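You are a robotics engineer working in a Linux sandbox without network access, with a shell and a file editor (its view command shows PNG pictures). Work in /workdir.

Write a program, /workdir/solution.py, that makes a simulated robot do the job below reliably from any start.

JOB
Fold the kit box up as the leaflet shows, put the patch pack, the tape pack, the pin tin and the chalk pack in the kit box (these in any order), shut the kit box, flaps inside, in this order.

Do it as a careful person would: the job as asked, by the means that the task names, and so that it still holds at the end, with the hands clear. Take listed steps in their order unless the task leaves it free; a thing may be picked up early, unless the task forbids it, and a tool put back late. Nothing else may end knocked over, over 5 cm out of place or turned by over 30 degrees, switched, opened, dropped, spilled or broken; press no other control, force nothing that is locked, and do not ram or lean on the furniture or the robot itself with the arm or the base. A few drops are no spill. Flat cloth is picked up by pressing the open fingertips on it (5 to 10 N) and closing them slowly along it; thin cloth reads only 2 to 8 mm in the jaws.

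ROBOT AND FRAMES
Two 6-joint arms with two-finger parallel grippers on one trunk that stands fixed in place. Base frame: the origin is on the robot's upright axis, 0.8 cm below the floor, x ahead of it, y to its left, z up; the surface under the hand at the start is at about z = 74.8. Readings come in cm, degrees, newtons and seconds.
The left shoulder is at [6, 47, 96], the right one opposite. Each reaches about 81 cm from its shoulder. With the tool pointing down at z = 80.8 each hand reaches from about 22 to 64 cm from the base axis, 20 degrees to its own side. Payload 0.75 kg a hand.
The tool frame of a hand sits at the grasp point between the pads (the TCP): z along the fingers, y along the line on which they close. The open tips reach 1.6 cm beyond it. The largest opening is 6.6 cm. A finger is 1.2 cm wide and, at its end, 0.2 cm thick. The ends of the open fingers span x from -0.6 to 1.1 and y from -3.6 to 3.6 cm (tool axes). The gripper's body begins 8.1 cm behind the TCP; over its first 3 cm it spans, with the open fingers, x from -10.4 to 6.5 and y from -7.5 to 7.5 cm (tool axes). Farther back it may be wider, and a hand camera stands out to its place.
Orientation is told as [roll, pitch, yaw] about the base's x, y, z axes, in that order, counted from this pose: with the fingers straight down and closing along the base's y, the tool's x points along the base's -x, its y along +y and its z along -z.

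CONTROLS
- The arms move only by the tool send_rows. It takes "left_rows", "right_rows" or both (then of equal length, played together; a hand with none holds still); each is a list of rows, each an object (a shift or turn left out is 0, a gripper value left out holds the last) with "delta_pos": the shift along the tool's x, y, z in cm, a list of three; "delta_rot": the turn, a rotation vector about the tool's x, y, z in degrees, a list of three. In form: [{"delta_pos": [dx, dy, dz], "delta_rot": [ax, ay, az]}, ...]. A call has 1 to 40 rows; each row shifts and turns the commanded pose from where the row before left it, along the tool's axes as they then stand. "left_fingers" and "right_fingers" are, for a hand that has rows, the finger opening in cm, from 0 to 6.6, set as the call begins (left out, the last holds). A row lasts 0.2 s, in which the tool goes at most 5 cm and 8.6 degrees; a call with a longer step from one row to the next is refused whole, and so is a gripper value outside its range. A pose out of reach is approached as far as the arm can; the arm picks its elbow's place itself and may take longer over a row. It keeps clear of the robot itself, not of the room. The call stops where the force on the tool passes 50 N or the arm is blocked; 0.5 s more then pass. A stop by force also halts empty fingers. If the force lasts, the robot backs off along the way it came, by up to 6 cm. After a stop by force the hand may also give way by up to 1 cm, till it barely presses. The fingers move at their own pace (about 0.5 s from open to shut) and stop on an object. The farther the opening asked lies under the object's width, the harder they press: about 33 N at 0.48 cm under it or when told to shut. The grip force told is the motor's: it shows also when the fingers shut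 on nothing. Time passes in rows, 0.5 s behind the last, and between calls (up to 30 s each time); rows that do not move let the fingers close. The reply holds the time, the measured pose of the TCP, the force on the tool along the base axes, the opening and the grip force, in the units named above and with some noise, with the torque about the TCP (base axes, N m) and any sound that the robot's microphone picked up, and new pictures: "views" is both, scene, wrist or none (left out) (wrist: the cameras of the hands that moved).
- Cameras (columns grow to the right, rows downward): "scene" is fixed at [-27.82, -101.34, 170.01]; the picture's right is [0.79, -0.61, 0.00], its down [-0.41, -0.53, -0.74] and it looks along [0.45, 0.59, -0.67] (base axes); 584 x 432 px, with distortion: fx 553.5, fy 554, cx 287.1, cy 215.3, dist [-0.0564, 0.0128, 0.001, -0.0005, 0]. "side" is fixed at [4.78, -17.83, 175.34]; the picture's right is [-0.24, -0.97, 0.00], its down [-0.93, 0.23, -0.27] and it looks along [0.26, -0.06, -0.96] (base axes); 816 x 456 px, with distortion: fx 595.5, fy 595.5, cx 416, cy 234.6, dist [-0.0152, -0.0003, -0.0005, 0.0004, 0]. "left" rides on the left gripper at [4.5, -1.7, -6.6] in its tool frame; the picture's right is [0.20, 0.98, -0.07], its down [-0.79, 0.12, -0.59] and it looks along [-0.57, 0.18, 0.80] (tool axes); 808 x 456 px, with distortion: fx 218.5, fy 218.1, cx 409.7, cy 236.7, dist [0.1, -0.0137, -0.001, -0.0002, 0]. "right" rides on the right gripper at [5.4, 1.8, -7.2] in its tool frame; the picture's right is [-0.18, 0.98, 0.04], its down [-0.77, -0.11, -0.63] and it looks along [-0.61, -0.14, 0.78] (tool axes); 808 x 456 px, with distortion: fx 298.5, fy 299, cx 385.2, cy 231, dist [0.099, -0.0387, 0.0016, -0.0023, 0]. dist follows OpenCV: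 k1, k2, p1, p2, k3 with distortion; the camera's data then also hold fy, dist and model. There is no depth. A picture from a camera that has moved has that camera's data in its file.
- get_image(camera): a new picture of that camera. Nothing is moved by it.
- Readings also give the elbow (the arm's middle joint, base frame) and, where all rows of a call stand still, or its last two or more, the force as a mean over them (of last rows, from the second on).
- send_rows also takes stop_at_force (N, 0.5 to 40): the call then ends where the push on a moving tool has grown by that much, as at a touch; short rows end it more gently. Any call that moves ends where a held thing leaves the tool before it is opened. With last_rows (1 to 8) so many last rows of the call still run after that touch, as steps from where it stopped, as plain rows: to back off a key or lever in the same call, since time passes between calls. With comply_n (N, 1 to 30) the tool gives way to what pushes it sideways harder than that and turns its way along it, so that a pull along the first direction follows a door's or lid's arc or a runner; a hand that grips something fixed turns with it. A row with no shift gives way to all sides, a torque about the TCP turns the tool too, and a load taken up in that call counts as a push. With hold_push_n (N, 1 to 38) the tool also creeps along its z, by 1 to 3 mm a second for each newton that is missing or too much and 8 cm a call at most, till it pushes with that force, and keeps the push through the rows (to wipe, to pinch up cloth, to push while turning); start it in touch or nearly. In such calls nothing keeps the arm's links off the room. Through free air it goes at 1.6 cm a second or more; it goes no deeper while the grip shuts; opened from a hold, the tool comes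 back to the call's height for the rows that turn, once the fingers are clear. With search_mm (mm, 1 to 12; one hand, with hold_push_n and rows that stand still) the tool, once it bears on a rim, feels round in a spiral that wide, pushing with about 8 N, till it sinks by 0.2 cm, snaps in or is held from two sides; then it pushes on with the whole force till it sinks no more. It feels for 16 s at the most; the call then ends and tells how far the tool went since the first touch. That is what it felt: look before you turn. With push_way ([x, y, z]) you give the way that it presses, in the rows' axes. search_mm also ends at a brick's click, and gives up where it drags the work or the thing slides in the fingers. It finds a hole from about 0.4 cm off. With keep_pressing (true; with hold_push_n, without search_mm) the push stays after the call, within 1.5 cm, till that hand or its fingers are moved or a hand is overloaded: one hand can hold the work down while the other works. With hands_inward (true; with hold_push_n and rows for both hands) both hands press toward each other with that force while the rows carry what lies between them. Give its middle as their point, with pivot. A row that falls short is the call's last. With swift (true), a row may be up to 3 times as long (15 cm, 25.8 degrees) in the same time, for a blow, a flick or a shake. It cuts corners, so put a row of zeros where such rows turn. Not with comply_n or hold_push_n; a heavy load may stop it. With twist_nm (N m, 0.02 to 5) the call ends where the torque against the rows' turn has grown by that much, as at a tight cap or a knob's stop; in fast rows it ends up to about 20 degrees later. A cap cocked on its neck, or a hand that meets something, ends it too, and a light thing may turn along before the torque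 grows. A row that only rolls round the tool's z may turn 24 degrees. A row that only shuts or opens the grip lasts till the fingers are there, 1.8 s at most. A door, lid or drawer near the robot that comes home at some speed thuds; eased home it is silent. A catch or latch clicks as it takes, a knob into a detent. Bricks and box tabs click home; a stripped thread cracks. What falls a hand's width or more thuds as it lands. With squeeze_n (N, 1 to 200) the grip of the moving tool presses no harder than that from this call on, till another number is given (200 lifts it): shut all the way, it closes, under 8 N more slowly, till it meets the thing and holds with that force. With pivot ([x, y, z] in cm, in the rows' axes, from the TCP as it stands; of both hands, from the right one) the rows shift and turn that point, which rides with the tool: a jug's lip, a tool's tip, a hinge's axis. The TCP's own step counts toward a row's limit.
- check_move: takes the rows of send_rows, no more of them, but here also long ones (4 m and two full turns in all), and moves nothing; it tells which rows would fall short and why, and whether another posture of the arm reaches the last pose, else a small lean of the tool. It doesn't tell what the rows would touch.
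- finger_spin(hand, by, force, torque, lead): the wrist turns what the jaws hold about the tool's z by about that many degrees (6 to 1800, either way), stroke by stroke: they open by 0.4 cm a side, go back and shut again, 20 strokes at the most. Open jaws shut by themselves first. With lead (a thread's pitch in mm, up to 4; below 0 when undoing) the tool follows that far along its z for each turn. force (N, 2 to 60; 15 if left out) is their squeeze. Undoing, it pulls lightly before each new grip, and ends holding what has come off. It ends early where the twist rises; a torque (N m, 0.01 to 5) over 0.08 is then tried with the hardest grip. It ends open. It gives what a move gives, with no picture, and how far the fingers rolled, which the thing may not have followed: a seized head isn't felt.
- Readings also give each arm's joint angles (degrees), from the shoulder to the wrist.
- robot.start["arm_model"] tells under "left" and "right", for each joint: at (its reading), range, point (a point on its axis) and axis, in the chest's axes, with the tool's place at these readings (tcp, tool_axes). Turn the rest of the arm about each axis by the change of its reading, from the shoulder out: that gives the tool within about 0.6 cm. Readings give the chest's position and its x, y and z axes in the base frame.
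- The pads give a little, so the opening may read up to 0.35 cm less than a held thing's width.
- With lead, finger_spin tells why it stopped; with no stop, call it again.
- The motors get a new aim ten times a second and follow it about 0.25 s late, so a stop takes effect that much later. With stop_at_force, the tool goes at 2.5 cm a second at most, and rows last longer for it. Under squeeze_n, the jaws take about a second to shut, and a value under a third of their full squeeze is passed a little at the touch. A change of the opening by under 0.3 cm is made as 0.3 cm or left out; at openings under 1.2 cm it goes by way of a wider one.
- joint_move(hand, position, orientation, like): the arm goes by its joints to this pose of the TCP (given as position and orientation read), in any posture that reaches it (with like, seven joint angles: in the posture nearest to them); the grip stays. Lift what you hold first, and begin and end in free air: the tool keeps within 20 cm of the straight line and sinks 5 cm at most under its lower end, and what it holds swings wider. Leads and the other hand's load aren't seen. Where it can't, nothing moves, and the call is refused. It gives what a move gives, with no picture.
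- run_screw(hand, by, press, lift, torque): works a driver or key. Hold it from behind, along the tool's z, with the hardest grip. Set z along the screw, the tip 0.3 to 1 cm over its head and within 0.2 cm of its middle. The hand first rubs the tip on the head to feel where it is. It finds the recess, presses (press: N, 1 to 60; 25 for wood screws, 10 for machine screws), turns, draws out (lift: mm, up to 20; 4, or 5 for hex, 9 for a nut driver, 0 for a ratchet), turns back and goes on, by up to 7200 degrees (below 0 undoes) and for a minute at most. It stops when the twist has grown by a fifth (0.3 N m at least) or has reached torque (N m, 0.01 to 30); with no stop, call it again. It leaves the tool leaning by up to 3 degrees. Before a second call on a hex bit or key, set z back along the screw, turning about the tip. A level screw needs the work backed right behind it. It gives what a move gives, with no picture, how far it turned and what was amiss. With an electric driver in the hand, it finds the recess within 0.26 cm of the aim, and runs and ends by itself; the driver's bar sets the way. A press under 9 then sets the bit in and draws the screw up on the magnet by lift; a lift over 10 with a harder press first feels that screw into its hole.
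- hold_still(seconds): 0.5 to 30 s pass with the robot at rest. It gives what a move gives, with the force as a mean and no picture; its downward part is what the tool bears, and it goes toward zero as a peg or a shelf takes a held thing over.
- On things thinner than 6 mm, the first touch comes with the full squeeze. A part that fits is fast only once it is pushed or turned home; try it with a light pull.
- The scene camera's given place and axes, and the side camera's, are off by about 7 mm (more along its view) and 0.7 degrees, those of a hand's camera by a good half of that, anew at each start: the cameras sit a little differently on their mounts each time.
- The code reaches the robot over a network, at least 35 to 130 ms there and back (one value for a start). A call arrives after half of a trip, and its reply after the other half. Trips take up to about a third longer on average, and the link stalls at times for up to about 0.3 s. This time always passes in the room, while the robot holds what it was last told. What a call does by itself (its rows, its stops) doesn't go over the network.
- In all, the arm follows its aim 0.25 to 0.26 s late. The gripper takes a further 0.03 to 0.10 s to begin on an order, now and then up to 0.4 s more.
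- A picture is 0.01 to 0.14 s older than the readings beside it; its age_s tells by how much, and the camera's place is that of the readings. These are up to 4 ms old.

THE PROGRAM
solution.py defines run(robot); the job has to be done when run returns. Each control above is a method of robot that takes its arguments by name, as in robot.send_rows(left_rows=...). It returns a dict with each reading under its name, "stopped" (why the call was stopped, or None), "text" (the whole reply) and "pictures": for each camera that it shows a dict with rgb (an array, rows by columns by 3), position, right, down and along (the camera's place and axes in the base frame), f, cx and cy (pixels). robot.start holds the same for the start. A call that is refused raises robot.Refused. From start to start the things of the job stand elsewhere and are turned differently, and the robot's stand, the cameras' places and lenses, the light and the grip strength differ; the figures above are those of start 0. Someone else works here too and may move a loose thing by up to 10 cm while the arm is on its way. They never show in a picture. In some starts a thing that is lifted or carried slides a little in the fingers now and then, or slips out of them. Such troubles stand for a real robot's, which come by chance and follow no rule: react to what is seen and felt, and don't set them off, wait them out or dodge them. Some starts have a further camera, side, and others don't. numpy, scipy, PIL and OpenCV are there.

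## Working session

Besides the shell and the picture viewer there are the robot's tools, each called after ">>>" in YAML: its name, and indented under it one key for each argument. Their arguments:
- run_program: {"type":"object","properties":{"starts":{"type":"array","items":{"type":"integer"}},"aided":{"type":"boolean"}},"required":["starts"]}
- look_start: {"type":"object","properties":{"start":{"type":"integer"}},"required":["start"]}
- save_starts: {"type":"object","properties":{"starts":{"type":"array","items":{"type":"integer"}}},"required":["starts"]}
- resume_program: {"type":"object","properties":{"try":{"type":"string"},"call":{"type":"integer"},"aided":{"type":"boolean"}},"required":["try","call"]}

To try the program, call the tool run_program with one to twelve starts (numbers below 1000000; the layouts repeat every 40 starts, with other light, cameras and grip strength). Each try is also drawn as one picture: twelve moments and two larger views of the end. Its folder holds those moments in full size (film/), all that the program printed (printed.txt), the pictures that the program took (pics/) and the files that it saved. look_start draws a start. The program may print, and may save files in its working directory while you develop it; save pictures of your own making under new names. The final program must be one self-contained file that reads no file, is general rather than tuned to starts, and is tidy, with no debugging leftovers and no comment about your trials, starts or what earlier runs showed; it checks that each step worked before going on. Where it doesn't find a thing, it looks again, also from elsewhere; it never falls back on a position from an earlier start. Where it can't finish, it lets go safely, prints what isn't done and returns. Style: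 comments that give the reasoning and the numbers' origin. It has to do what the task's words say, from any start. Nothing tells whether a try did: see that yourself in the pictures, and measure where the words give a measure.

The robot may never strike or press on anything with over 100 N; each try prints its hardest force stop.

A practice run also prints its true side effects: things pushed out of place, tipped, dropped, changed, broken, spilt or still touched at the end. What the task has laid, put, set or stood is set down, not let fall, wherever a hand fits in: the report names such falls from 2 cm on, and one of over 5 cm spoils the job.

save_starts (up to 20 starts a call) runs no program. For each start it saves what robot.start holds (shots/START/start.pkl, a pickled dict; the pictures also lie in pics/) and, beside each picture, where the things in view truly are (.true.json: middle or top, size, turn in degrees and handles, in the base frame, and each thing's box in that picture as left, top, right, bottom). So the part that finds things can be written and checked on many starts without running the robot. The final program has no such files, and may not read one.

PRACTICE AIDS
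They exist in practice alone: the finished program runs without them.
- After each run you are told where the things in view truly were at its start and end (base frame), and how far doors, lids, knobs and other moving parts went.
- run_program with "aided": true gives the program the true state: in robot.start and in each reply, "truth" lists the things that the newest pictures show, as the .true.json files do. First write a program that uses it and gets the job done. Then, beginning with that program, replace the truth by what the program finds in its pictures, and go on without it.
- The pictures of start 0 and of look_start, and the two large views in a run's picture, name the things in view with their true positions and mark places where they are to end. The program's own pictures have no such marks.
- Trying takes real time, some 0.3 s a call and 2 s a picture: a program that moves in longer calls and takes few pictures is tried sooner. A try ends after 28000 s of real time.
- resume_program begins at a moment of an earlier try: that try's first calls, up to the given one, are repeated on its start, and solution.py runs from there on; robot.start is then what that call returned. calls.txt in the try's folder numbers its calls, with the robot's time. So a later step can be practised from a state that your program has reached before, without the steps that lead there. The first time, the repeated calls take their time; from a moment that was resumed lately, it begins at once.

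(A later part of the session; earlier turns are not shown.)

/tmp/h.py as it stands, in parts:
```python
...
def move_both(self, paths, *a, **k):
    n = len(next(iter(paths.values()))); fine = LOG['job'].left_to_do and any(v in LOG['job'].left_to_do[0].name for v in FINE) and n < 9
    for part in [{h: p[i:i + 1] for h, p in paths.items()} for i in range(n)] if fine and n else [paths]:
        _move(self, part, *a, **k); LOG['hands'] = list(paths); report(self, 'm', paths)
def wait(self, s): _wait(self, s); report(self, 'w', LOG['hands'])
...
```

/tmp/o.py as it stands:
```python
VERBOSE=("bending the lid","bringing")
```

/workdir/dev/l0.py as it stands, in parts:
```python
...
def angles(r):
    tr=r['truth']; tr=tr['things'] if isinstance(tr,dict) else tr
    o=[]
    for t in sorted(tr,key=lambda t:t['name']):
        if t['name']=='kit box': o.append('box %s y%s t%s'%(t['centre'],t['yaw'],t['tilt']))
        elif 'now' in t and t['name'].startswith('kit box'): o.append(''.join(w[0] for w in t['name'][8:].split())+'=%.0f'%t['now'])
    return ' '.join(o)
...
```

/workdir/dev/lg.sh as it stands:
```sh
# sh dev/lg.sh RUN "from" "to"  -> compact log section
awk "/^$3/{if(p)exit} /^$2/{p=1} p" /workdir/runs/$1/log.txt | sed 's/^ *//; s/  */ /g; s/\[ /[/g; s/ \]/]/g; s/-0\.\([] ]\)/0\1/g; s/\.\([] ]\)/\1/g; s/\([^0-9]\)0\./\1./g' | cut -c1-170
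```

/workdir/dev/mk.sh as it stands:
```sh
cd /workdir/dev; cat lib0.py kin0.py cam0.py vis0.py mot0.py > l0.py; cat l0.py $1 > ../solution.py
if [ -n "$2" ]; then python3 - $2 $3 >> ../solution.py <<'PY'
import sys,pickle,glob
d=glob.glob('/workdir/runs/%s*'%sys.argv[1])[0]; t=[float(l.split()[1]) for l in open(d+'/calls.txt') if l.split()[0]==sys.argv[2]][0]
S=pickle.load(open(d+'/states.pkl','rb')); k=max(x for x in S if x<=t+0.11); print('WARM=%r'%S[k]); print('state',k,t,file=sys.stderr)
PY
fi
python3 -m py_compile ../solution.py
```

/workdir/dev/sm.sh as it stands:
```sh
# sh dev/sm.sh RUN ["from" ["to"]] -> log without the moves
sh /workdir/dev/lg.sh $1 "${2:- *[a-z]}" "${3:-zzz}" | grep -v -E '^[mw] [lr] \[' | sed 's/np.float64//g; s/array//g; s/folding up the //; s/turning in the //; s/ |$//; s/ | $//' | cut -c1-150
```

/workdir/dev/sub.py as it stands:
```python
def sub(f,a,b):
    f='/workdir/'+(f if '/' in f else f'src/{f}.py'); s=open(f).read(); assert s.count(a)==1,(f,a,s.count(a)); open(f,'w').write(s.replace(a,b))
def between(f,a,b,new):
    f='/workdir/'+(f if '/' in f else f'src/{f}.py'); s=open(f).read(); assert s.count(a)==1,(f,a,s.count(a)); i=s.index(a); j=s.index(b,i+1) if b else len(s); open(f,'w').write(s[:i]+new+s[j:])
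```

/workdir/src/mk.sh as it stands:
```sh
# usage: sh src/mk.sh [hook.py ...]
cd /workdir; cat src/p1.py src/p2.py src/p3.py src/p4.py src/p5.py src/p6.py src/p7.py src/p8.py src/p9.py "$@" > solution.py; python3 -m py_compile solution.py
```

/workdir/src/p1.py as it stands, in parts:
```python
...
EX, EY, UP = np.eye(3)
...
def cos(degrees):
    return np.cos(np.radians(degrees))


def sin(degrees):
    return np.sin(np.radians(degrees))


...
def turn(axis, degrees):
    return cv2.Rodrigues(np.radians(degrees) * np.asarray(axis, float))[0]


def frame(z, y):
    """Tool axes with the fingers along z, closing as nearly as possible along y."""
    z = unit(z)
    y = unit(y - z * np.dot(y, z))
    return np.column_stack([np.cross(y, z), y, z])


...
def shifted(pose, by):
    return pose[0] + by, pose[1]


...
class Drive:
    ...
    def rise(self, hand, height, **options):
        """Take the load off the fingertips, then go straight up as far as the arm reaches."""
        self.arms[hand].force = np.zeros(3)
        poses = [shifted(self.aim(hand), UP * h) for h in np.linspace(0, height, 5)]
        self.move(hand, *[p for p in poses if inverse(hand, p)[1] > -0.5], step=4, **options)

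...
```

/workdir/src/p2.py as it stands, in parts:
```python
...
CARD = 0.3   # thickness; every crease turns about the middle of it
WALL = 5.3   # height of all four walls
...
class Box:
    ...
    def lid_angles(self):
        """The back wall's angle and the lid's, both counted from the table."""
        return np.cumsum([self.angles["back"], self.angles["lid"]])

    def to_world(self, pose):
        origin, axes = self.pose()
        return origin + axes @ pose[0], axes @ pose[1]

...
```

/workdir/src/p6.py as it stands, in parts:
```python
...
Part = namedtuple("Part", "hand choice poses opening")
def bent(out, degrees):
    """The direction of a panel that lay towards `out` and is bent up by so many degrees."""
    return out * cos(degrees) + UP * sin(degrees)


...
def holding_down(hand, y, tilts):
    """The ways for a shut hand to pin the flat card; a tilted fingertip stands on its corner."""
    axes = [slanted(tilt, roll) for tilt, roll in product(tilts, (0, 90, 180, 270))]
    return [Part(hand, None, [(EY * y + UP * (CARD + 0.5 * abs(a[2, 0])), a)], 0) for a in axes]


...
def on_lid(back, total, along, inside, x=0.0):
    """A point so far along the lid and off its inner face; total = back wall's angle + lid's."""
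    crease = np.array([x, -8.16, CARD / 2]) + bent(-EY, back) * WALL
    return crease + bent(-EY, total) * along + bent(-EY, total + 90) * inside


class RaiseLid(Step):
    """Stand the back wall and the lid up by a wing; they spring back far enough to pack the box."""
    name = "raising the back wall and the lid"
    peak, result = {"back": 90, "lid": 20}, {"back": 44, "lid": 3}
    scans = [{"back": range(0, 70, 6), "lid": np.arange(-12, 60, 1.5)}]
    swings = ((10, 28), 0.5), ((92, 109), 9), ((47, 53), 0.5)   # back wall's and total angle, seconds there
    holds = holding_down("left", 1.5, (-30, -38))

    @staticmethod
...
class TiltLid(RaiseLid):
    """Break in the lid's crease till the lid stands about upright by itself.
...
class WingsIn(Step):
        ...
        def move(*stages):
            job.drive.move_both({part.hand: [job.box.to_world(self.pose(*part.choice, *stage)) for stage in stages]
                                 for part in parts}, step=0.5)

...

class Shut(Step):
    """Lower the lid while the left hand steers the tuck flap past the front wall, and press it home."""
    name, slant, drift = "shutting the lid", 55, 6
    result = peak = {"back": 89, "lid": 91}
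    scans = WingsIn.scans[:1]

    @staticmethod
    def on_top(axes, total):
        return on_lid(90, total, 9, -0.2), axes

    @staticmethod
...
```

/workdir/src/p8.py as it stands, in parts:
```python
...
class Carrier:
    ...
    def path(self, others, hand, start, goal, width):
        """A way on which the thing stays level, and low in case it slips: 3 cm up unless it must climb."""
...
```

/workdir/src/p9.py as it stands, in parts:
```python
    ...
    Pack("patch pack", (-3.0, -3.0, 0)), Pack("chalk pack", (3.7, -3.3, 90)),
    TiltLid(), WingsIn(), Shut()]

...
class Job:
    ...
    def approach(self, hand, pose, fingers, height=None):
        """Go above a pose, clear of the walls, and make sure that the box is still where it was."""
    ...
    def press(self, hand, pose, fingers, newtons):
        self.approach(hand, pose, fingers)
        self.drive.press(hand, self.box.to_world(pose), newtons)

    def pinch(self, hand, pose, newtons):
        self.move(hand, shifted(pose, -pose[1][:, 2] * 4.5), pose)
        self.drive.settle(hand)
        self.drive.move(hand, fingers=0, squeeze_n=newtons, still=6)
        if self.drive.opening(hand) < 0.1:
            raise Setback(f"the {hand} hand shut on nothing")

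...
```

```bash
cd /workdir
cat src/p7.py; cat src/p5.py
```

```text
# ---------------------------------------------------------------- where to do each step

PLACES = np.array(list(product(range(26, 52, 2), range(-36, 16, 2), np.arange(-52.5, 46, 7.5))))
MOVE_STRAIN, THING_STRAIN = 4, 1.5   # moving the box is as bad as a margin of 1 cm; a thing less so
BERTH = 2                            # kept between the things and the card or a finger at work


def strain(margin):
    """The cost of having so many cm to spare: none from 3 up, steep below 0."""
    return np.maximum(0, 3 - margin) ** 2 + 30 * np.maximum(0, -margin)


def part_spheres(part, count=None):
    spheres = hand_spheres(part.opening)[:count]
    return np.vstack([carried_by(pose, spheres) for pose in part.poses]), np.tile(spheres[:, 3], len(part.poses))


class Options:
    """The ways of doing something to the box, and how well they go at any places of it."""

    def __init__(self, room, roles, angles, peak):
        self.room, self.roles = room, roles
        before, after = card_cloud(angles), card_cloud({**angles, **peak})
        moved = norm(after - before) > 0.1
        swept = np.vstack([before, after[moved]])
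        self.card = swept[np.unique(np.round(swept / 2.5), axis=0, return_index=True)[1]]
        spine = [on_panel(angles, name, EY * y) for name, y in (("front", 11), ("lid", -24))]
        self.resting = np.array([(x, y, 0) for x, y in product((-5, 5), (-5, 5))] + [p for p in spine if p[2] < 1])
        fingers = [part_spheres(part)[0] for role in roles for part in role]
        self.footprint = np.array([point for point in np.vstack([swept] + fingers) if point[2] < 4.5]) * (1, 1, 0)
        still, anywhere = cKDTree(before[~moved]), cKDTree(swept)

        def own_strain(part):
            centres, radii = part_spheres(part, len(BODY))
            card = still if len(part.poses) > 1 else anywhere
            return strain((np.minimum(card.query(centres)[0] + 1.5, centres[:, 2] + 2) - radii).min())

        self.own = [[own_strain(part) + 0.01 * rank for rank, part in enumerate(role)] for role in roles]
        self.ways = list(product(*roles))
        self.crowding = [strain(spheres_gap(*map(part_spheres, way)) + 1.5) if len(way) > 1 else 0
                         for way in self.ways]

    def part_strain(self, part, box):
        points, axes = map(np.array, zip(*part.poses))
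        tips, (centres, radii) = carried_by(box, points), part_spheres(part)
        q, reach = inverse(part.hand, (tips, box[1][:, None] @ axes))
        rolls_over = (np.abs(np.diff(q[..., 5])) > np.pi).any(axis=1)   # through the wrist's end stop
        reach = reach.min(axis=1) - 20 * rolls_over
        clear = (self.room.gap(carried_by(box, centres)) - radii).min(axis=1)
        backed = np.where(points[:, 2] < 0.8, self.room.inside(tips), 9).min(axis=1)
        return strain(reach) + strain(clear + 1) + strain(backed)

    def strains(self, places):
        """One row for each way, one column for each place."""
        box = place_pose(places, self.room.table)
        card = (strain(self.room.gap(carried_by(box, self.card)).min(axis=1) + 2)
                + strain(self.room.inside(carried_by(box, self.resting)).min(axis=1)))
        parts = [[own + self.part_strain(part, box) for part, own in zip(role, owns)]
                 for role, owns in zip(self.roles, self.own)]
        return np.array([card + crowding + sum(way) for way, crowding in zip(product(*parts), self.crowding)])

    def best(self, places):
        """The way that does best at the worst of some places, and its strain."""
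        strains = self.strains(np.atleast_2d(places)).max(axis=1)
        return self.ways[strains.argmin()], strains.min()

    def covers(self, places, thing):
        """For each place, whether the card or a finger would come too near the thing."""
        origins, axes = place_pose(places, thing.middle[2])
        distances = cKDTree(self.footprint).query(np.einsum("ni,nij->nj", thing.middle - origins, axes))[0]
        return distances < thing.radius + BERTH


def box_grips(angles):
    """To move the box, pinch a wall; while none stands, press both fingertips on the floor."""
    walls = [(out * at + bent(out, angles[name]) * 3.3, bent(out, angles[name]), out)
             for name, out, at in (("far side", EX, 8.65), ("near side", -EX, 8.65), ("front", EY, 7.82))
             if angles[name] > 68]
    if not walls:
        return [Part(hand, "press", [(EY * y + UP * CARD, slanted(tilt, roll))], OPEN)
                for hand, y, tilt, roll in product(HANDS, (0, -5), (0, 25, -25), (0, 180))]
    return [Part(hand, "pinch", [(point, frame(-up, flip * out) @ turn(EY, lean))], 3)
            for lean, (point, up, out), hand, flip in product((0, 25, -25), walls, HANDS, (1, -1))]


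def drifted(places, cm):
    return places + place_pose(places, 0)[1] @ EY * cm


class Planner:
    """Chooses the box's place for each step: both hands reach only a small part of the table."""

    def __init__(self, scene, steps):
        self.scene, self.options = scene, {}
        angles = scene.box.angles
        for step in steps:
            self.options[step] = Options(scene.room, step.roles(angles), angles, step.peak)
            angles = {**angles, **step.result}
        self.on_grid = {step: self.options[step].strains(drifted(PLACES, step.drift)).min(axis=0) for step in steps}

    def moving(self):
        return Options(self.scene.room, [box_grips(self.scene.box.angles)], self.scene.box.angles, {})

    def move_strains(self, goals):
        """Pressed on the table, the blank follows a turn of only about 1.5 degrees for each cm."""
        here, moving = self.scene.box.place, self.moving()
        strains = moving.strains(np.linspace(here, goals, 5).reshape(-1, 3)).reshape(-1, 5, len(goals))
        too_sharp = np.maximum(0, np.abs(goals - here)[:, 2] - 1.5 * norm((goals - here)[:, :2]) - 3)
        return strains.max(axis=1).min(axis=0) / 2 + (MOVE_STRAIN + too_sharp) * (moving.ways[0][0].choice == "press")

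    def places(self, steps):
        """The cheapest row of places for the steps that are left, found from the last one back."""
        here = self.scene.box.place
        places = np.vstack([here, PLACES])
        tables, ahead = [], 0
        for step in steps[::-1]:
            options, unmoved = self.options[step], here if step is steps[0] else drifted(here, step.drift)
            staying = np.append(options.best(unmoved)[1], self.on_grid[step]) + ahead
            in_the_way = sum(options.covers(places, thing) for thing in self.scene.things.values())
            going = staying + MOVE_STRAIN + THING_STRAIN * in_the_way + 0.05 * norm((places - here) * (1, 1, 0.3))
            if step.drift:
                going += np.inf
            elif step is steps[0]:
                likely = np.argsort(going)
                going[likely[:150]] += self.move_strains(places[likely[:150]])
                going[likely[150:]] = np.inf
            ahead = np.minimum(staying, going.min())
            tables.insert(0, (staying, going))
        chosen = [0]
        for staying, going in tables:
            chosen.append(going.argmin() if going.min() < staying[chosen[-1]] else chosen[-1])
        return places[chosen[1:]]

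    def needed_ground(self, steps, places):
        """Points of the table that the box or a finger will pass over."""
        points = []
        for step, start, goal in zip(steps, [self.scene.box.place, *places], places):
            lane = np.linspace(goal, start, 2 + int(norm(goal - start) / 6))
            points.append(carried_by(place_pose(lane, self.scene.box.table), self.options[step].footprint[::2]))
        return np.vstack([part.reshape(-1, 3) for part in points])


class Scene:
    """All that is known of the table and of what lies on it."""

    def __init__(self):
        self.box = Box(table=74.5)   # the task's figure; calibration finds the true height
        self.things = {}             # those on the table, in the base frame
        self.packed = {}             # those in the box, in its frame
        self.room = None

    def find(self, views, name=None, within=np.inf):
        """Note where some views show one thing, or all; returns whether any was seen."""
        expected = dict.fromkeys(SIZES, carried_by(self.box.pose(), EY * 30)[0])
        expected.update({n: carried_by(self.box.pose(), thing.middle)[0] for n, thing in self.packed.items()})
        expected.update({n: thing.middle for n, thing in self.things.items()})
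        in_box = name is not None and np.abs(self.box.to_box(expected[name])).max() < 8
        found = find_things(views, expected, self.box.table + CARD * in_box, within)
        found = {n: thing for n, thing in found.items() if name in (n, None)}
        self.things.update(found)
        return bool(found)

    def map(self, views):
        self.find(views)
        self.room = Room(views, self.box, self.things.values())

    def card_and_things(self, without=None):
        in_box = np.vstack([card_cloud(self.box.angles)] + [thing.cloud() for thing in self.packed.values()])
        on_table = [thing.cloud() for name, thing in self.things.items() if name != without]
        return cKDTree(np.vstack(on_table + [carried_by(self.box.pose(), in_box)]))

    def gap(self, centres, radii):
        gaps = [platform_gap(centres), centres[:, 2] - self.box.table]
        if self.room:
            gaps += [self.room.gap(centres), self.card_and_things().query(centres)[0]]
        return (np.min(gaps, axis=0) - radii).min()


# ---------------------------------------------------------------- moving about

def bearing_from(hand, point):
    away = point - SHOULDER[hand]
    return np.degrees(np.arctan2(away[1], away[0]))


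def leaning(bearing, tilt, heading):
    """Tool axes with the fingers tilted towards `bearing` and the camera facing `heading`."""
    return turn([sin(bearing), -cos(bearing), 0], tilt) @ turn(UP, heading) @ POINTING_DOWN


def spheres_gap(a, b):
    return (norm(a[0][:, None] - b[0]) - a[1][:, None] - b[1]).min()


class Pilot:
    """Takes the hands through free air and points their cameras."""

    # Drawn in above the robot's platform, out of the other hand's way and sight.
    REST = {"left": (np.array([27.0, 38, 104]), POINTING_DOWN),
            "right": (np.array([27.0, -42, 104]), POINTING_DOWN)}

    def __init__(self, drive, scene):
        self.drive, self.scene = drive, scene
        self.at_work = set()   # hands that must not be sent out of the way

    def gap(self, hand, track, opening, berth=2.5):
        """The least room that the arm has along a joint track; the other arm gets an extra berth."""
        second = self.drive.arms[other(hand)]
        spheres = [np.concatenate(part) for part in zip(*(
            arm_spheres(hand, q + self.drive.arms[hand].offset, opening) for q in track))]
        beside = arm_spheres(second.hand, second.q + second.offset, self.drive.opening(second.hand))
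        return min(self.scene.gap(*spheres), spheres_gap(spheres, beside) - berth * (second.hand not in self.at_work))

    def route(self, hand, pose, opening):
        """The lowest clear joint track to a pose, and its gap; leaning the upper arm back lifts it."""
        start, goal = self.drive.arms[hand].q, self.drive.arms[hand].solve(pose)
        wanted = min(2.5, self.gap(hand, [start, goal], opening) - 0.2)
        routes = []
        for lean, draw in ((0, 0), (7, 0), (9, 5), (15, 0), (20, 12), (28, 0), (38, 22), (50, 15)):
            lift = np.radians([0, -lean, draw, 0, 0, 0])
            lifted = [np.clip(q + lift, np.radians(JOINT_LOW - 2), np.radians(JOINT_HIGH + 2)) for q in (start, goal)]
            corners = [start] + lifted * (lean > 0) + [goal]
            track = [a + (b - a) * t for a, b in zip(corners, corners[1:])
                     for t in np.linspace(0, 1, 2 + int(np.degrees(norm((b - a) * [2, 2, 2, 1, 1, 1])) / 8))[1:]]
            routes.append((self.gap(hand, track, opening), track))
            if routes[-1][0] >= wanted:
                break
        return max(routes, key=lambda route: route[0])

    def travel(self, hand, pose, fingers=None):
        widest = max(self.drive.opening(hand), fingers or 0)
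        gap, track = self.route(hand, pose, widest)
        if gap < min(1, self.gap(hand, track, widest, berth=-99)) and pose is not self.REST[hand]:
            self.make_room(hand)
            _, track = self.route(hand, pose, widest)
        at_start, on_the_way = (self.gap(hand, qs, widest, berth=0) for qs in ([self.drive.arms[hand].q], track))
        if on_the_way < min(0, at_start) - 0.6:
            raise Setback(f"the {hand} hand has no free way to {pose[0].round().tolist()}")
        self.drive.play({hand: track + track[-1:]}, **({} if fingers is None else {hand + "_fingers": fingers}))

    def park(self, hand):
        if norm(self.drive.aim(hand)[0] - self.REST[hand][0]) > 4:
            self.travel(hand, self.REST[hand])

    def make_room(self, hand):
        """Send the other hand to its rest unless it is at work; this one may have to leave first."""
        if other(hand) not in self.at_work:
            try:
                self.park(other(hand))
            except Setback:
                self.park(hand)
                self.park(other(hand))

    def view_from(self, hand, pose, fingers=OPEN):
        self.travel(hand, pose, float(fingers))
        self.drive.resend(hand)
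        self.drive.move(hand, views="wrist")
        return View(self.drive, hand)

    def views_from(self, hand, poses):
        """One view more or less does not matter, so those that cannot be had are left out."""
        views = []
        for pose in poses:
            try:
                views.append(self.view_from(hand, pose))
            except Setback as setback:
                print(f"  a view is left out: {setback}")
        return views

    def viewpoints(self, hand, target, seen_at):
        """Free poses that have a target at one of the given points of the tool frame."""
        bearing, found = bearing_from(hand, target), []
        for point, tilt, swing, heading in product(seen_at, (0, 18, 35, 50), (0, 50, -50), range(-180, 180, 30)):
            axes = leaning(bearing + swing, tilt, heading)
            pose = target - axes @ point, axes
            q, room = inverse(hand, pose)
            looks_down = (axes @ self.drive.arms[hand].mount[1])[2, 2] < -cos(75)
            if (tilt or not swing) and looks_down and room > 1 and self.gap(hand, [q], OPEN, berth=-99) > 3:
                found.append(pose)
        return found


def most_varied(hand, poses, count):
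    """So many of the poses that differ most in their joint angles, sorted by wrist roll."""
    joints = np.reshape([inverse(hand, pose)[0] for pose in poses], (-1, 6)) * [2, 2, 2, 1.5, 2, 1]
    chosen = [0][:len(poses)]
    while len(chosen) < min(count, len(poses)):
        chosen.append(norm(joints[:, None] - joints[chosen]).min(axis=1).argmax())
    return [poses[i] for i in sorted(chosen, key=lambda i: joints[i, 5])]
```

```bash
cd /workdir; python3 dev/pk.py 086_start125 2170 2200 3; cat dev/t10.py; cat dev/warm.py; cat dev/lab1.py
```

```text
98 100 [2175.6, 2178.7, 2180.4, 2191.0, 2199.7]
# best places / strains of steps for logged states: python3 dev/t10.py 'glob' "step substr" ...
exec(open('/workdir/dev/off.py').read())
H=open('/workdir/dev/hook.py').read(); exec(H[H.index('def load_scene'):H.index('_carry = ')])
def state(run,name):
    W=[d for k,d in records(run) if k=='state' and name in d['name']]
    W=W[0] if W else [d for k,d in records(run) if k=='state'][0]
    S=Scene(); load_scene(S,W); return S,W
if __name__=='__main__':
  for run in sorted(os.path.basename(p) for g in sys.argv[1].split(',') for p in glob.glob('/workdir/runs/'+g)):
    try: S,W=state(run,'far side')
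    except IndexError: continue
    A=dict(S.box.angles); out=[]
    for st in STEPS:
        if any(x in st.name for x in sys.argv[2:]):
            O=Options(S.room,st.roles(A),A,st.peak); M=O.strains(PLACES); i=M.min(0).argmin(); way=O.ways[M[:,i].argmin()]
            out.append('%s %.1f@%s n%d %s'%(st.name[:5],M.min(),PLACES[i].round().astype(int).tolist(),(M.min(0)<M.min()+4).sum(),[p.choice for p in way if isinstance(p.choice,tuple)] if 'rais' in st.name else ''))
        A={**A,**st.result}
    print(run[-3:],*out)
# usage: python3 dev/warm.py RUN[,RUN..] "step substring" ['VERBOSE=("x",)' ...]  -> writes /tmp/o.py, builds, prints call numbers
import sys, pickle, zlib, base64, os
def records(run):
    with open(f'/workdir/runs/{run}/log.pkl','rb') as f:
        while True:
            try: yield pickle.load(f)
            except EOFError: return
if __name__=='__main__':
    all_=[]
    for run in sys.argv[1].split(','):
        run,_,name=run.partition(':'); name=name or sys.argv[2]
        W=[d for k,d in records(run) if k=='state' and name in d['name']][0]; all_.append(W)
        calls=[l.split() for l in open(f'/workdir/runs/{run}/calls.txt') if l[0].isdigit()]
        n=[int(c[0]) for c in calls if c[3]!='get_image' and float(c[1])<=W['t']+0.15][-1]
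        print(run,'call',n,'t',W['t'],W['name'])
    open('/tmp/o.py','w').write('\n'.join(sys.argv[3:])+'\nWARM=%r\n'%base64.b64encode(zlib.compress(pickle.dumps(all_),9)))
    os.system('sh /workdir/src/mk.sh /tmp/o.py dev/hook.py')

# lever lab
def T(job, panel):
    r = job.drive.robot.get_image(camera='side' if 'side' in LOG['cams'] else 'scene')
    tr = {t['name']: t for t in r.get('truth') or []}
    if 'kit box ' + TN[panel] not in tr:
        r = job.drive.robot.get_image(camera='right'); tr = {t['name']: t for t in r.get('truth') or []}
    return tr.get('kit box ' + TN[panel], {}).get('now')
def show(job, hand, panel, tag):
    d = job.drive; B = job.box.pose()[1]; st = [s for s in STEPS if getattr(s, 'panel', '') == panel][0]
    p, a = d.at(hand); M = np.array(d.reply[hand + '_moment']) @ B @ np.cross(st.out, UP)
    [_print(l[:200]) for l in d.reply['text'].split('\n') if 'short' in l or 'reach' in l]
    _print('%s t%.1f phi %.1f th %s w%.2f/%d F%s M%.2f z%.2f' % (tag, d.reply['t'], np.degrees(np.arcsin((a[:, 2] @ B) @ st.out)), T(job, panel), d.opening(hand), d.reply[hand + '_gripper_force'], np.round([np.array(d.reply[hand + '_wrist_force']) @ B @ st.out, d.push(hand)]).astype(int), M, job.box.to_box(p)[2]))
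def lab_run(self):
    self.survey()
    step = self.left_to_do[0]
    if np.ptp([self.box.place, self.planner.places(self.left_to_do)[0]], axis=0).any(): self.make_ready(step)
    (part,), _ = self.planner.options[step].best(self.box.place)
    try: LAB(self, step, part.hand, part.choice)
    except Setback as e: _print(e)
    self.let_go(); show(self, part.hand, step.panel, 'end')
    raise GeneratorExit('lab')
_job_run = lab_run
```

View /workdir/pics/m.png

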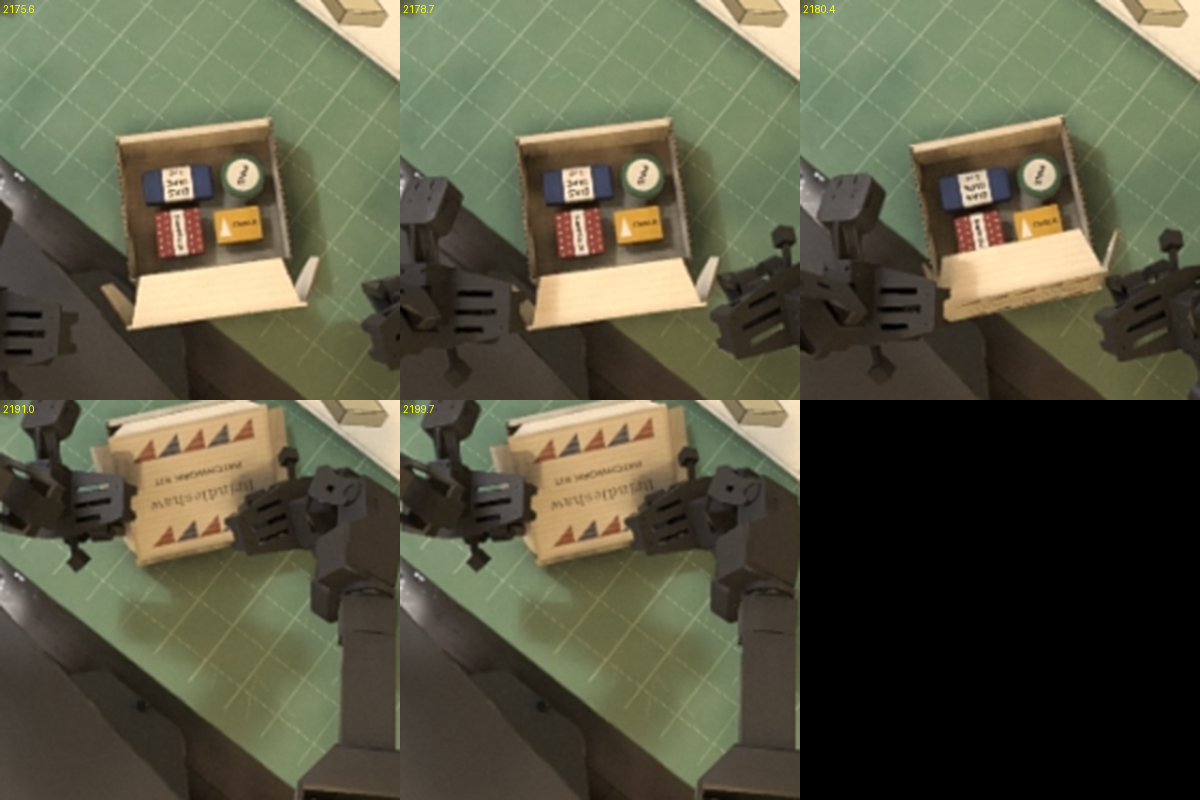

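```bash
cd /workdir; grep -n -A12 'def platform_gap' src/p*.py | cut -c1-150; grep -n -A22 '    def gap(self, points' src/p4.py | cut -c1-150; sed -n '/^class Box/,$p' src/p2.py; cat dev/off.py | head -30
```

```text
src/p4.py:250:def platform_gap(points):
src/p4.py-251-    """Distance to the slab that carries the arms (x under 18, z 77 to 84, from check_move).
src/p4.py-252-
src/p4.py-253-    The robot keeps its command clear of it, and that of a pressing hand lies 2 cm below the hand.
src/p4.py-254-    """
src/p4.py-255-    ahead, off_level = points[..., 0] - 18.7, np.abs(points[..., 2] - 81.5) - 4.5
src/p4.py-256-    return np.where((ahead > 0) & (off_level > 0), np.hypot(ahead, off_level), np.maximum(ahead, off_level))
src/p4.py-257-
src/p4.py-258-
src/p4.py-259-class Room:
src/p4.py-260-    """The table's outline, and the distance to whatever stands on it besides the job's things."""
src/p4.py-261-
src/p4.py-262-    def __init__(self, views, box, things):
301:    def gap(self, points):
302-        cells = np.moveaxis(points - np.append(MAP_LOW, self.table), -1, 0)
303-        standing = ndimage.map_coordinates(self.distance, cells, order=1, mode="nearest") - 0.5
304-        return np.minimum(standing, platform_gap(points))
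305-
306-
class Box:
    """What is known of the box: where it lies and how far each crease is bent."""

    def __init__(self, table):
        self.table = table
        self.place = None
        self.angles = dict.fromkeys(PANELS, 0.0)
        self.clicked = False   # whether the inner wall's tabs were heard going home

    def pose(self):
        return place_pose(self.place, self.table)

    def lid_angles(self):
        """The back wall's angle and the lid's, both counted from the table."""
        return np.cumsum([self.angles["back"], self.angles["lid"]])

    def to_world(self, pose):
        origin, axes = self.pose()
        return origin + axes @ pose[0], axes @ pose[1]

    def to_box(self, points):
        origin, axes = self.pose()
        return (points - origin) @ axes


# offline helpers: load src + pickled views
import pickle,types,sys,glob,time,os
for p in '123456789':
    if os.path.exists(f'/workdir/src/p{p}.py'): exec(compile(open(f'/workdir/src/p{p}.py').read(),f'/workdir/src/p{p}.py','exec'))
np.set_printoptions(precision=2,suppress=True,linewidth=170)
def mkviews(D,arms):
    V=[]
    for d in D:
        v=View.__new__(View); v.__dict__.update(d); v.arm=arms[d['arm']]
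        if v.rgb.ndim<3: v.rgb=cv2.imdecode(v.rgb,1); v.clear=cv2.imdecode(v.clear,0)
        v.note_mat()
        V.append(v)
    return V
def survey(st):
    D,M,T=pickle.load(open(f'/workdir/runs/044_start{st}/views.pkl','rb'))
    arms={h:types.SimpleNamespace(hand=h,offset=np.zeros(6),mount=M[h],mat_colours=[]) for h in HANDS}
    return mkviews(D,arms),arms,T
def tile(ims,cols,name='m'):
    ims=list(ims); ims+=[ims[0]*0]*(-len(ims)%cols)
    cv2.imwrite(f'/workdir/pics/{name}.png',np.vstack([np.hstack(ims[k:k+cols]) for k in range(0,len(ims),cols)])[...,::-1])
ST=(40,53,44,66,74,51)
_solve=Arm.solve
def solve(self,pose):
    q,room=inverse(self.hand,pose)
    if room<-0.5: print('  REACH',np.degrees(q).round(),pose[0],[f.name for f in __import__('traceback').extract_stack()[-7:-2]])
    return _solve(self,pose)
Arm.solve=solve
_plan=Carrier.plan
def plan(self):
    p=_plan(self)
```

```bash
cd /workdir; cp -r src /tmp/src_086; cp -r src dev/src_086; cat dev/sub.py; cat > /tmp/e.py <<'E'
import sys; sys.path.insert(0,'/workdir/dev')
from sub import *
between('p6','class RaiseLid(Step):','class Shut(Step):','''def on_wing(side, flip, back, total, wing, slant, out=3.3):
    """Jaws on the front corner of a wing that is bent by `wing` degrees; at slant 0 they lie along the lid."""
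    along = bent(-EY, total)
    across = side * EX * cos(wing) + bent(-EY, total + 90) * sin(wing)
    axes = frame(-along * cos(slant) - across * sin(slant), flip * np.cross(along, across))
    return on_lid(back, total, 12.1, 0, side * 8.2) + across * out + axes[:, 2], axes


class RaiseLid(Step):
    """Stand the back wall and the lid up by a wing; they spring back far enough to pack the box."""
    name = "raising the back wall and the lid"
    peak, result = {"back": 90, "lid": 20}, {"back": 44, "lid": 3}
    scans = [{"back": range(0, 70, 6), "lid": np.arange(-12, 60, 1.5)}]

    @staticmethod
    def pose(choice, back, total, out=3.3):
        """The hand turns with the lid till it leans `most` degrees; then the wing turns between the pads."""
        side, flip, most = choice
        return on_wing(side, flip, back, total, 68, min(55, most - total), out)

    def roles(self, angles):
        return [holding_down("left", 1.5, (-30, -38)),
                [Part("right", choice, [self.pose(choice, *stage) for stage in np.linspace((0, 0), (92, 109), 3)], 3)
                 for choice in product((1, -1), (1, -1), (110, 98))]]

    def shortfall(self, scene):
        return 36 - scene.box.lid_angles()[1]

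    def run(self, job, hold, lift):
        job.press("left", hold.poses[0], 0, 16)
        start = job.box.lid_angles()
        job.approach("right", self.pose(lift.choice, *start), 4, height=6)
        job.pinch("right", self.pose(lift.choice, *start), 8)
        for back, total, seconds in ((10, 28, 0.5), (92, 109, 9), (47, 53, 0.5)):
            goal = back, total + 5 * min(job.rounds, 2)
            job.move("right", *[self.pose(lift.choice, *at) for at in np.linspace(start, goal, 8)], step=1)
            job.drive.wait(seconds)
            start = goal
        job.drive.move("right", fingers=3, still=2)
        job.move("right", self.pose(lift.choice, *start, out=8))


class WingsIn(Step):
    """Turn the springy wings in and lower the lid till the side walls hold them.

    The left hand leads the lid by the near wing. A lid that leans back would only push the
    box along, so the right hand holds the box till the lid is over it, and then presses the far wing in.
    """
    name = "bringing the lid's wings inside"
    peak, result = {"back": 85, "lid": 30}, {"back": 88, "lid": 64, "far wing": 86, "near wing": 86}
    scans = [{"back": range(24, 91, 6), "lid": np.arange(0, 92, 1.5)},
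             {"tuck": range(0, 112, 4)}, {"far wing": range(40, 92, 4)}, {"near wing": range(40, 92, 4)}]
    OVER, INSIDE = (85, 115), (90, 156)   # the back wall's angle and the lid's

    @staticmethod
    def leading(choice, back, total, wing):
        flip, first_lean = choice
        return on_wing(-1, flip, back, total, wing, np.interp(total, (50, 115, 156), (first_lean, 125, 148)) - total)

    @staticmethod
    def pressing(axes, back, total, x):
        return on_lid(back, total, 10, 2.3, x), axes

    def roles(self, angles):
        start = angles["back"], angles["back"] + angles["lid"], 60
        stages = start, (*self.OVER, 60), (*self.OVER, 91), (*self.INSIDE, 91)
        leanings = [frame(turn(EX, tilt) @ bent(-EX, -dip), flip * EX)
                    for dip, tilt, flip in product((60, 50), (0, 20), (1, -1))]
        return [[Part("right", axes, [(np.array([6.5, 7.6, WALL + CARD + 0.1]), axes), self.pressing(axes, *self.OVER, 13),
                                      self.pressing(axes, *self.INSIDE, 8.2)], 0) for axes in leanings],
                [Part("left", choice, [self.leading(choice, *stage) for stage in stages], 3)
                 for choice in product((1, -1), (110, 125))]]

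    def shortfall(self, scene):
        return max((72, 125) - scene.box.lid_angles())

    def run(self, job, press, lead):
        def both(*stages):
            job.drive.move_both({
                "left": [box.to_world(self.leading(lead.choice, back, total, wing)) for back, total, wing, _ in stages],
                "right": [box.to_world(self.pressing(press.choice, back, total, x)) for back, total, _, x in stages]},
                step=0.5, degrees=3)

        box, drive = job.box, job.drive
        near, far = np.clip([box.angles["near wing"], box.angles["far wing"]], 52, 68)
        job.press("right", press.poses[0], 0, 14)
        swing = [self.leading(lead.choice, *at, near) for at in np.linspace(box.lid_angles(), self.OVER, 8)]
        job.approach("left", swing[0], 4, height=6)
        job.pinch("left", swing[0], 12)
        job.move("left", *swing, step=1)
        drive.rise("right", 1.5)
        job.move("right", shifted(press.poses[0], EX * 7 + UP * 2),
                 *[self.pressing(press.choice, *self.OVER, x) for x in (13, 8.5 + 3 * cos(far))])
        both((*self.OVER, 91, 8.2))
        drive.arms["right"].force = box.pose()[1] @ EX * -3
        both(*np.linspace((*self.OVER, 91, 8.2), (90, 130, 91, 8.2), 3), (90, 143, 91, 8.2), (*self.INSIDE, 91, 8.2))
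        drive.wait(8)
        drive.arms["right"].force = np.zeros(3)
        job.move("right", self.pressing(press.choice, *self.INSIDE, 12))
        held = self.leading(lead.choice, *self.INSIDE, 91)
        loose = shifted(held, -EX * 0.6)   # the tuck flap leaves the inner finger no room to open
        job.move("left", loose, fingers=1.5, still=2)
        job.move("left", shifted(loose, -held[1][:, 2] * 7), step=1)


''')
sub('p9','TiltLid(), ','')
sub('p6','''name, slant, drift = "shutting the lid", 55, 6''','''name, slant, drift = "shutting the lid", 55, 0.01''')
E
python3 /tmp/e.py; grep -n 'class Shut' src/p6.py; python3 dev/t10.py '086*' raising bringing shutting
```

```text
def sub(f,a,b):
    f='/workdir/'+(f if '/' in f else f'src/{f}.py'); s=open(f).read(); assert s.count(a)==1,(f,a,s.count(a)); open(f,'w').write(s.replace(a,b))
def between(f,a,b,new):
    f='/workdir/'+(f if '/' in f else f'src/{f}.py'); s=open(f).read(); assert s.count(a)==1,(f,a,s.count(a)); i=s.index(a); j=s.index(b,i+1) if b else len(s); open(f,'w').write(s[:i]+new+s[j:])
434:class Shut(Step):
125 raisi 0.0@[34, -10, 8] n294 [(1, 1, 98)] bring 0.0@[38, -8, -38] n89  shutt 0.0@[32, 8, -52] n934 
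136 raisi 0.0@[32, -12, 0] n246 [(1, 1, 110)] bring 0.0@[38, -8, -38] n91  shutt 0.0@[32, -24, 0] n713 
142 raisi 0.0@[36, -12, 8] n197 [(1, 1, 98)] bring 0.0@[38, -8, -38] n81  shutt 0.0@[34, -24, 0] n815 
151 raisi 0.0@[32, -12, 0] n295 [(1, 1, 110)] bring 0.0@[38, -8, -38] n98  shutt 0.0@[32, -24, 0] n1065 
156 raisi 0.0@[30, -14, 0] n160 [(1, 1, 110)] bring 0.1@[38, -8, -38] n85  shutt 0.0@[30, -24, -8] n987 
158 raisi 0.0@[36, -10, 0] n266 [(1, 1, 98)] bring 0.0@[38, -8, -38] n75  shutt 0.0@[34, 6, -8] n873 
160 raisi 0.0@[30, -14, 0] n133 [(1, 1, 110)] bring 0.0@[38, -12, -38] n79  shutt 0.0@[30, -24, -8] n517 
161 raisi 0.0@[30, -12, 0] n156 [(1, 1, 110)] bring 0.7@[38, -8, -38] n63  shutt 0.0@[30, -20, 0] n574 
163 raisi 0.0@[30, -14, 8] n281 [(1, 1, 110)] bring 0.2@[38, -8, -38] n73  shutt 0.0@[30, -22, -8] n980 
168 raisi 0.0@[30, -14, 0] n202 [(1, 1, 110)] bring 0.0@[38, -8, -38] n91  shutt 0.0@[30, -24, -8] n775 
```

```bash
cd /workdir; python3 dev/warm.py 086_start125,086_start156,086_start136 "bending the lid" 'VERBOSE=("bringing","shutting")' 'FINE=("bringing",)'
```

```text
086_start125 call 1100 t 2057.7 bending the lid forwards
086_start156 call 1111 t 2118.4 bending the lid forwards
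086_start136 call 1080 t 2062.8 bending the lid forwards
```

```bash
cd /workdir; sh dev/sm.sh 086_start160 "lifting the front" zzz | head -50; sh dev/sm.sh 086_start160 | grep -E 'ear$|ear ' -A1 | grep look | head
```

```text
lifting the front wall
moving the box to [36.0, 8.0, 7.5]
[1313] look .70 [35.9 7.8 7.1] d[-.1 -.2 -.4]
[1369] look .73 [35.9 7.8 7.2] d[.1 .1 .1] fr=30(29) in=63(61)
locking the front wall
[1451] right hand out of reach, approached as far as the arm can: row 1 (row 1: the arm would meet the robot's body; short by .9 cm and 1.0 degrees) (
a move fell short
[1470] look .75 [35.7 8.5 7.6] d[-.2 .7 .5] fr=52(51) ri=22(35) in=95(77) fs=80(81) ns=84(82)
setting the tape pack aside
find ('tape pack',) {'within': 12} True ('ta', ([35.8, 31.3]), 120, 7.5, 3.8, 'd', ([-.2, .3]))
[1640] right hand out of reach, approached as far as the arm can: row 1 (row 1: the arm would meet the robot's body; short by .8 cm and 1.0 degrees) (
a move fell short
[1660] look .71 [35.6 9.2 7.7] d[-.1 .7 .1] fr=56(56) ri=25(34) in=96(76) fs=78(82) ns=86(82)
[1730] right hand out of reach, approached as far as the arm can: row 1 (row 1: the arm would meet the robot's body; short by .8 cm and 1.0 degrees) (
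a move fell short
[1749] look .67 [35.9 9.9 7] d[.2 .7 -.8] fr=56(56) ri=23(34) in=96(76) fs=79(82) ns=85(82)
[1975] right hand out of reach, approached as far as the arm can: row 1 (row 1: the arm would meet the robot's body; short by 1.2 cm and 1.0 degrees) 
a move fell short
[1993] look .69 [36.1 10.6 6.9] d[.2 .7 -.1] fr=59(59) ri=41(34) in=64(76) fs=81(82) ns=85(82)
[2071] right hand out of reach, approached as far as the arm can: row 1 (row 1: the arm would meet the robot's body; short by 1.1 cm and 1.0 degrees) 
a move fell short
[2090] look .71 [36 11.3 7.1] d[-.1 .7 .2] fr=59(59) ri=42(37) in=79(75) fs=83(84) ns=85(84)
setting the tape pack aside
find ('tape pack',) {'within': 12} True ('ta', ([34.1, 32.9]), 119, 7.4, 3.7, 'd', ([.1, -.1]))
[2210] right hand out of reach, approached as far as the arm can: row 1 (row 1: the arm would meet the robot's body; short by 1.1 cm and 1.0 degrees) 
a move fell short
[2229] look .69 [36.1 12.4 8.1] d[.1 .9 1.1] fr=60(60) ri=42(38) in=79(74) fs=84(84) ns=86(84)
[2468] right hand out of reach, approached as far as the arm can: row 1 (row 1: the arm would meet the robot's body; short by 1.2 cm and 1.0 degrees) 
[2469] heard: click, click
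a move fell short
[2487] look .62 [36.2 13 8.6] d[.1 .5 .5] fr=90(89) ri=88(77) in=98(101) fs=85(88) ns=93(88)
Stopped: locking the front wall did not succeed Not done: locking the front wall; near wing; folding up the far wing; folding up the tuck; raising the
sim 2498 real 2155
[1083] look .74 [33.9 -8.2 15.2] d[-.3 -.2 .8] ns=82(81) nbe=93(93)
[1157] look .67 [33.9 -8 15.4] d[0 .2 .1] fs=82(81) ffe=95(92)
```

>>> resume_program:
  try: "086_start125"
  call: 1100
  aided: true

```text
start 125: the program ran to its end; ended at 2760 s after 980 calls; force stops 0; side effects: none; picture: runs/087_start125/film.png
truly, at the start (base frame, cm): kit box middle [42.7, -12.5, 75.1], turned 160.0 degrees; patch pack middle [47.2, 18.7, 75.9], turned 76.0 degrees; kit box inside top [42.6, -12.6, 75.3], turned 160.0 degrees; tape pack middle [53.5, 31.0, 75.8], turned -157.0 degrees; pin tin middle [38.8, 21.2, 76.0], turned -86.0 degrees; chalk pack middle [37.7, 10.1, 75.8], turned 64.0 degrees; side wall middle [38.3, 38.9, 81.2], turned -66.0 degrees; kit box right side middle [32.0, -8.6, 75.1], turned to -0.0 degrees (shut 90.0, open 0.0); kit box right back ear middle [28.4, -18.7, 75.1], turned to 0.0 degrees (shut 90.0, open 0.0); side wall middle [35.8, 44.4, 81.2], turned -66.0 degrees; kit box right front ear middle [35.7, 1.5, 75.1], turned to -0.0 degrees (shut 90.0, open 0.0); slotted block middle [37.0, 41.7, 76.2], turned -66.0 degrees; kit box inner wall middle [48.4, 3.3, 75.1], turned to -0.0 degrees (shut 90.0, open 0.0); kit box back wall middle [39.0, -22.6, 75.1], turned to -0.0 degrees (shut 90.0, open 0.0); kit box wall top middle [47.4, 0.5, 75.1], turned to -0.0 degrees (shut 90.0, open 0.0); kit box right lid wing middle [25.8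, -29.2, 75.1], turned to 0.0 degrees (shut 90.0, open 0.0)
truly, at the end (base frame, cm): kit box middle [35.2, -5.4, 75.1], turned 137.0 degrees; patch pack middle [30.3, -5.2, 76.2], turned 51.0 degrees; kit box inside top [35.1, -5.5, 75.3], turned 137.0 degrees; tape pack middle [34.1, -0.3, 76.1], turned 140.0 degrees; pin tin middle [40.6, -6.0, 76.3], turned -156.0 degrees; chalk pack middle [36.0, -10.2, 76.1], turned -42.0 degrees; side wall middle [35.8, 44.4, 81.2], turned -66.0 degrees; kit box lid flap middle [24.0, -17.5, 93.6], turned to 87.7 degrees (shut 90.0, open 0.0); side wall middle [38.3, 38.9, 81.2], turned -66.0 degrees; kit box left lid wing middle [32.6, -21.7, 86.7], turned to 61.8 degrees (shut 90.0, open 0.0); slotted block middle [37.0, 41.7, 76.2], turned -66.0 degrees; reel rod middle [38.7, 55.0, 81.5], turned 87.0 degrees; kit box lid middle [24.8, -16.6, 85.6], turned to 24.3 degrees (shut 90.0, open 0.0); rod collar middle [20.9, 50.1, 75.4], turned 108.0 degrees; rod collar middle [29.3, 53.1, 75.4], turned 67.0 degrees; reel rod middle [47.1, 54.5, 81.5], turned 87.0 degrees
truly, parts that move: kit box right side turns from 90 (shut) to 0 (open) degrees: -0 at the start, -0 to 131.7 on the way, 91.3 at the end; kit box right back ear turns from 90 (shut) to 0 (open) degrees: 0 at the start, -0.3 to 154.6 on the way, 91.2 at the end; kit box right front ear turns from 90 (shut) to 0 (open) degrees: -0 at the start, -0.3 to 158 on the way, 89.6 at the end; kit box inner wall turns from 90 (shut) to 0 (open) degrees: -0 at the start, -0.5 to 125.7 on the way, 87.3 at the end; kit box back wall turns from 90 (shut) to 0 (open) degrees: -0 at the start, -1.5 to 90.6 on the way, 41.5 at the end; kit box wall top turns from 90 (shut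) to 0 (open) degrees: -0 at the start, -0.2 to 94 on the way, 91.9 at the end; kit box right lid wing turns from 90 (shut) to 0 (open) degrees: 0 at the start, 0 to 104.5 on the way, 60.8 at the end; kit box lid flap turns from 90 (shut) to 0 (open) degrees: 0 at the start, 0 to 170.8 on the way, 87.7 at the end
Stopped: bringing the lid's wings inside did not succeed. Not done: bringing the lid's wings inside; shutting the lid.
sim 2760 real 848
```

```bash
cd /workdir; sh dev/lg.sh 086_start160 "locking" zzz | sed -n 22,42p | cut -c1-330; grep -m2 'out of reach' runs/086_start160/log.txt | cut -c1-800
```

```text
m r [-7.1 7.8 8.5] e[-.1 .1 -.5] F[-1 -2 0] w.00/25 t14.9 ri=59 in=120
m r [-7.1 7.7 6.5] e[-.1 0 -.1] F[0 0 2] w.00/25 t15.0 
m r [-7.1 7.8 5.8] e[-.1 0 0] F[0 0 2] w.00/26 t15.0 
m r [-7.1 7.8 5.8] e[-.1 0 -.1] F[-1 -2 12] w.00/26 t14.9 
m r [-7.1 7.8 5.8] e[-.1 0 -.1] F[0 -1 12] w.00/25 t14.8 
m r [-7.1 7.8 5.8] e[-.1 .1 -.1] F[-3 -5 15] w.00/25 t14.9 
m l [3.1 7.9 1.9] e[.1 0 .2] F[3 -3 -1] w.84/13 t-.3 r [-7.1 7.9 5.8] e[-.1 .1 -.1] F[1 1 17] w.00/25 t14.8 
w l [3.1 7.9 1.9] e[.1 0 .2] F[3 -3 -1] w.84/14 t-.3 r [-7.1 7.9 5.8] e[-.1 .1 -.1] F[1 1 16] w.00/26 t14.8 
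m l [3.1 7.9 1.9] e[.1 0 .2] F[2 -3 -3] w.84/14 t-.3 r [-7.1 7.9 5.7] e[-.1 .1 -.1] F[0 3 25] w.00/25 t14.9 
w l [3.1 7.9 1.9] e[.1 0 .2] F[2 -4 -1] w.84/14 t-.3 r [-7.1 7.9 5.7] e[-.1 .1 -.1] F[2 2 24] w.00/25 t14.9 
m l [3.1 7.9 1.9] e[.1 0 .2] F[2 -4 -2] w.84/15 t-.3 r [-7.1 7.8 5.7] e[-.1 .1 -.1] F[-2 -3 29] w.00/25 t14.9 
w l [3.1 7.9 1.9] e[.1 0 .2] F[2 -3 -3] w.84/14 t-.3 r [-7.1 7.8 5.7] e[-.1 .1 -.1] F[-1 -2 28] w.00/25 t14.9 
m l [3.1 7.9 1.9] e[.1 0 .2] F[3 -3 -1] w.84/14 t-.3 r [-7.1 7.8 5.7] e[-.1 .1 -.1] F[0 -2 32] w.00/26 t14.8 
w l [3.1 7.9 1.9] e[.1 0 .2] F[2 -2 0] w.84/14 t-.3 r [-7.1 7.8 5.7] e[-.1 .1 -.1] F[-1 -1 30] w.00/25 t14.8 ri=62 in=117
[1451] right hand out of reach, approached as far as the arm can: row 1 (row 1: the arm would meet the robot's body; short by .9 cm and 1.0 degrees) ('l', array([-44., 34
a move fell short
m r [-7.3 7.8 13.9] e[-.1 -.1 -.1] F[1 2 -3] w.00/26 t14.8 
m l [3.1 7.9 1.9] e[0 0 0] F[2 -1 0] w6.57/0 t-.3 fr=87 ri=44 in=98
m l [3 7.9 14] e[-.1 0 0] F[0 -2 -2] w6.54/0 t-.2 fr=51 ri=35 in=77 fs=81 ns=82 nfe=87
[1470] look .75 [35.7 8.5 7.6] d[-.2 .7 .5] fr=52(51) ri=22(35) in=95(77) fs=80(81) ns=84(82) |
setting the tape pack aside
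   [1451] right hand out of reach, approached as far as the arm can: row 1 (row 1: the arm would meet the robot's body; short by 0.9 cm and 1.0 degrees) ('l', array([-44.,  34.,  97.,   2.,  50., -50.]), 'aim', array([-44.,  34.,  97.,   2.,  50., -50.])) ('r', array([ 70.,  49.,  66.,   3.,  31., 148.]), 'aim', array([ 70.,  49.,  66.,   3.,  31., 148.]))
   [1640] right hand out of reach, approached as far as the arm can: row 1 (row 1: the arm would meet the robot's body; short by 0.8 cm and 1.0 degrees) ('l', array([-44.,  33.,  99.,   2.,  49., -50.]), 'aim', array([-44.,  33.,  98.,   2.,  49., -50.])) ('r', array([ 71.,  50.,  64.,   3.,  31., 148.]), 'aim', array([ 71.,  50.,  64.,   3.,  32., 148.]))
```

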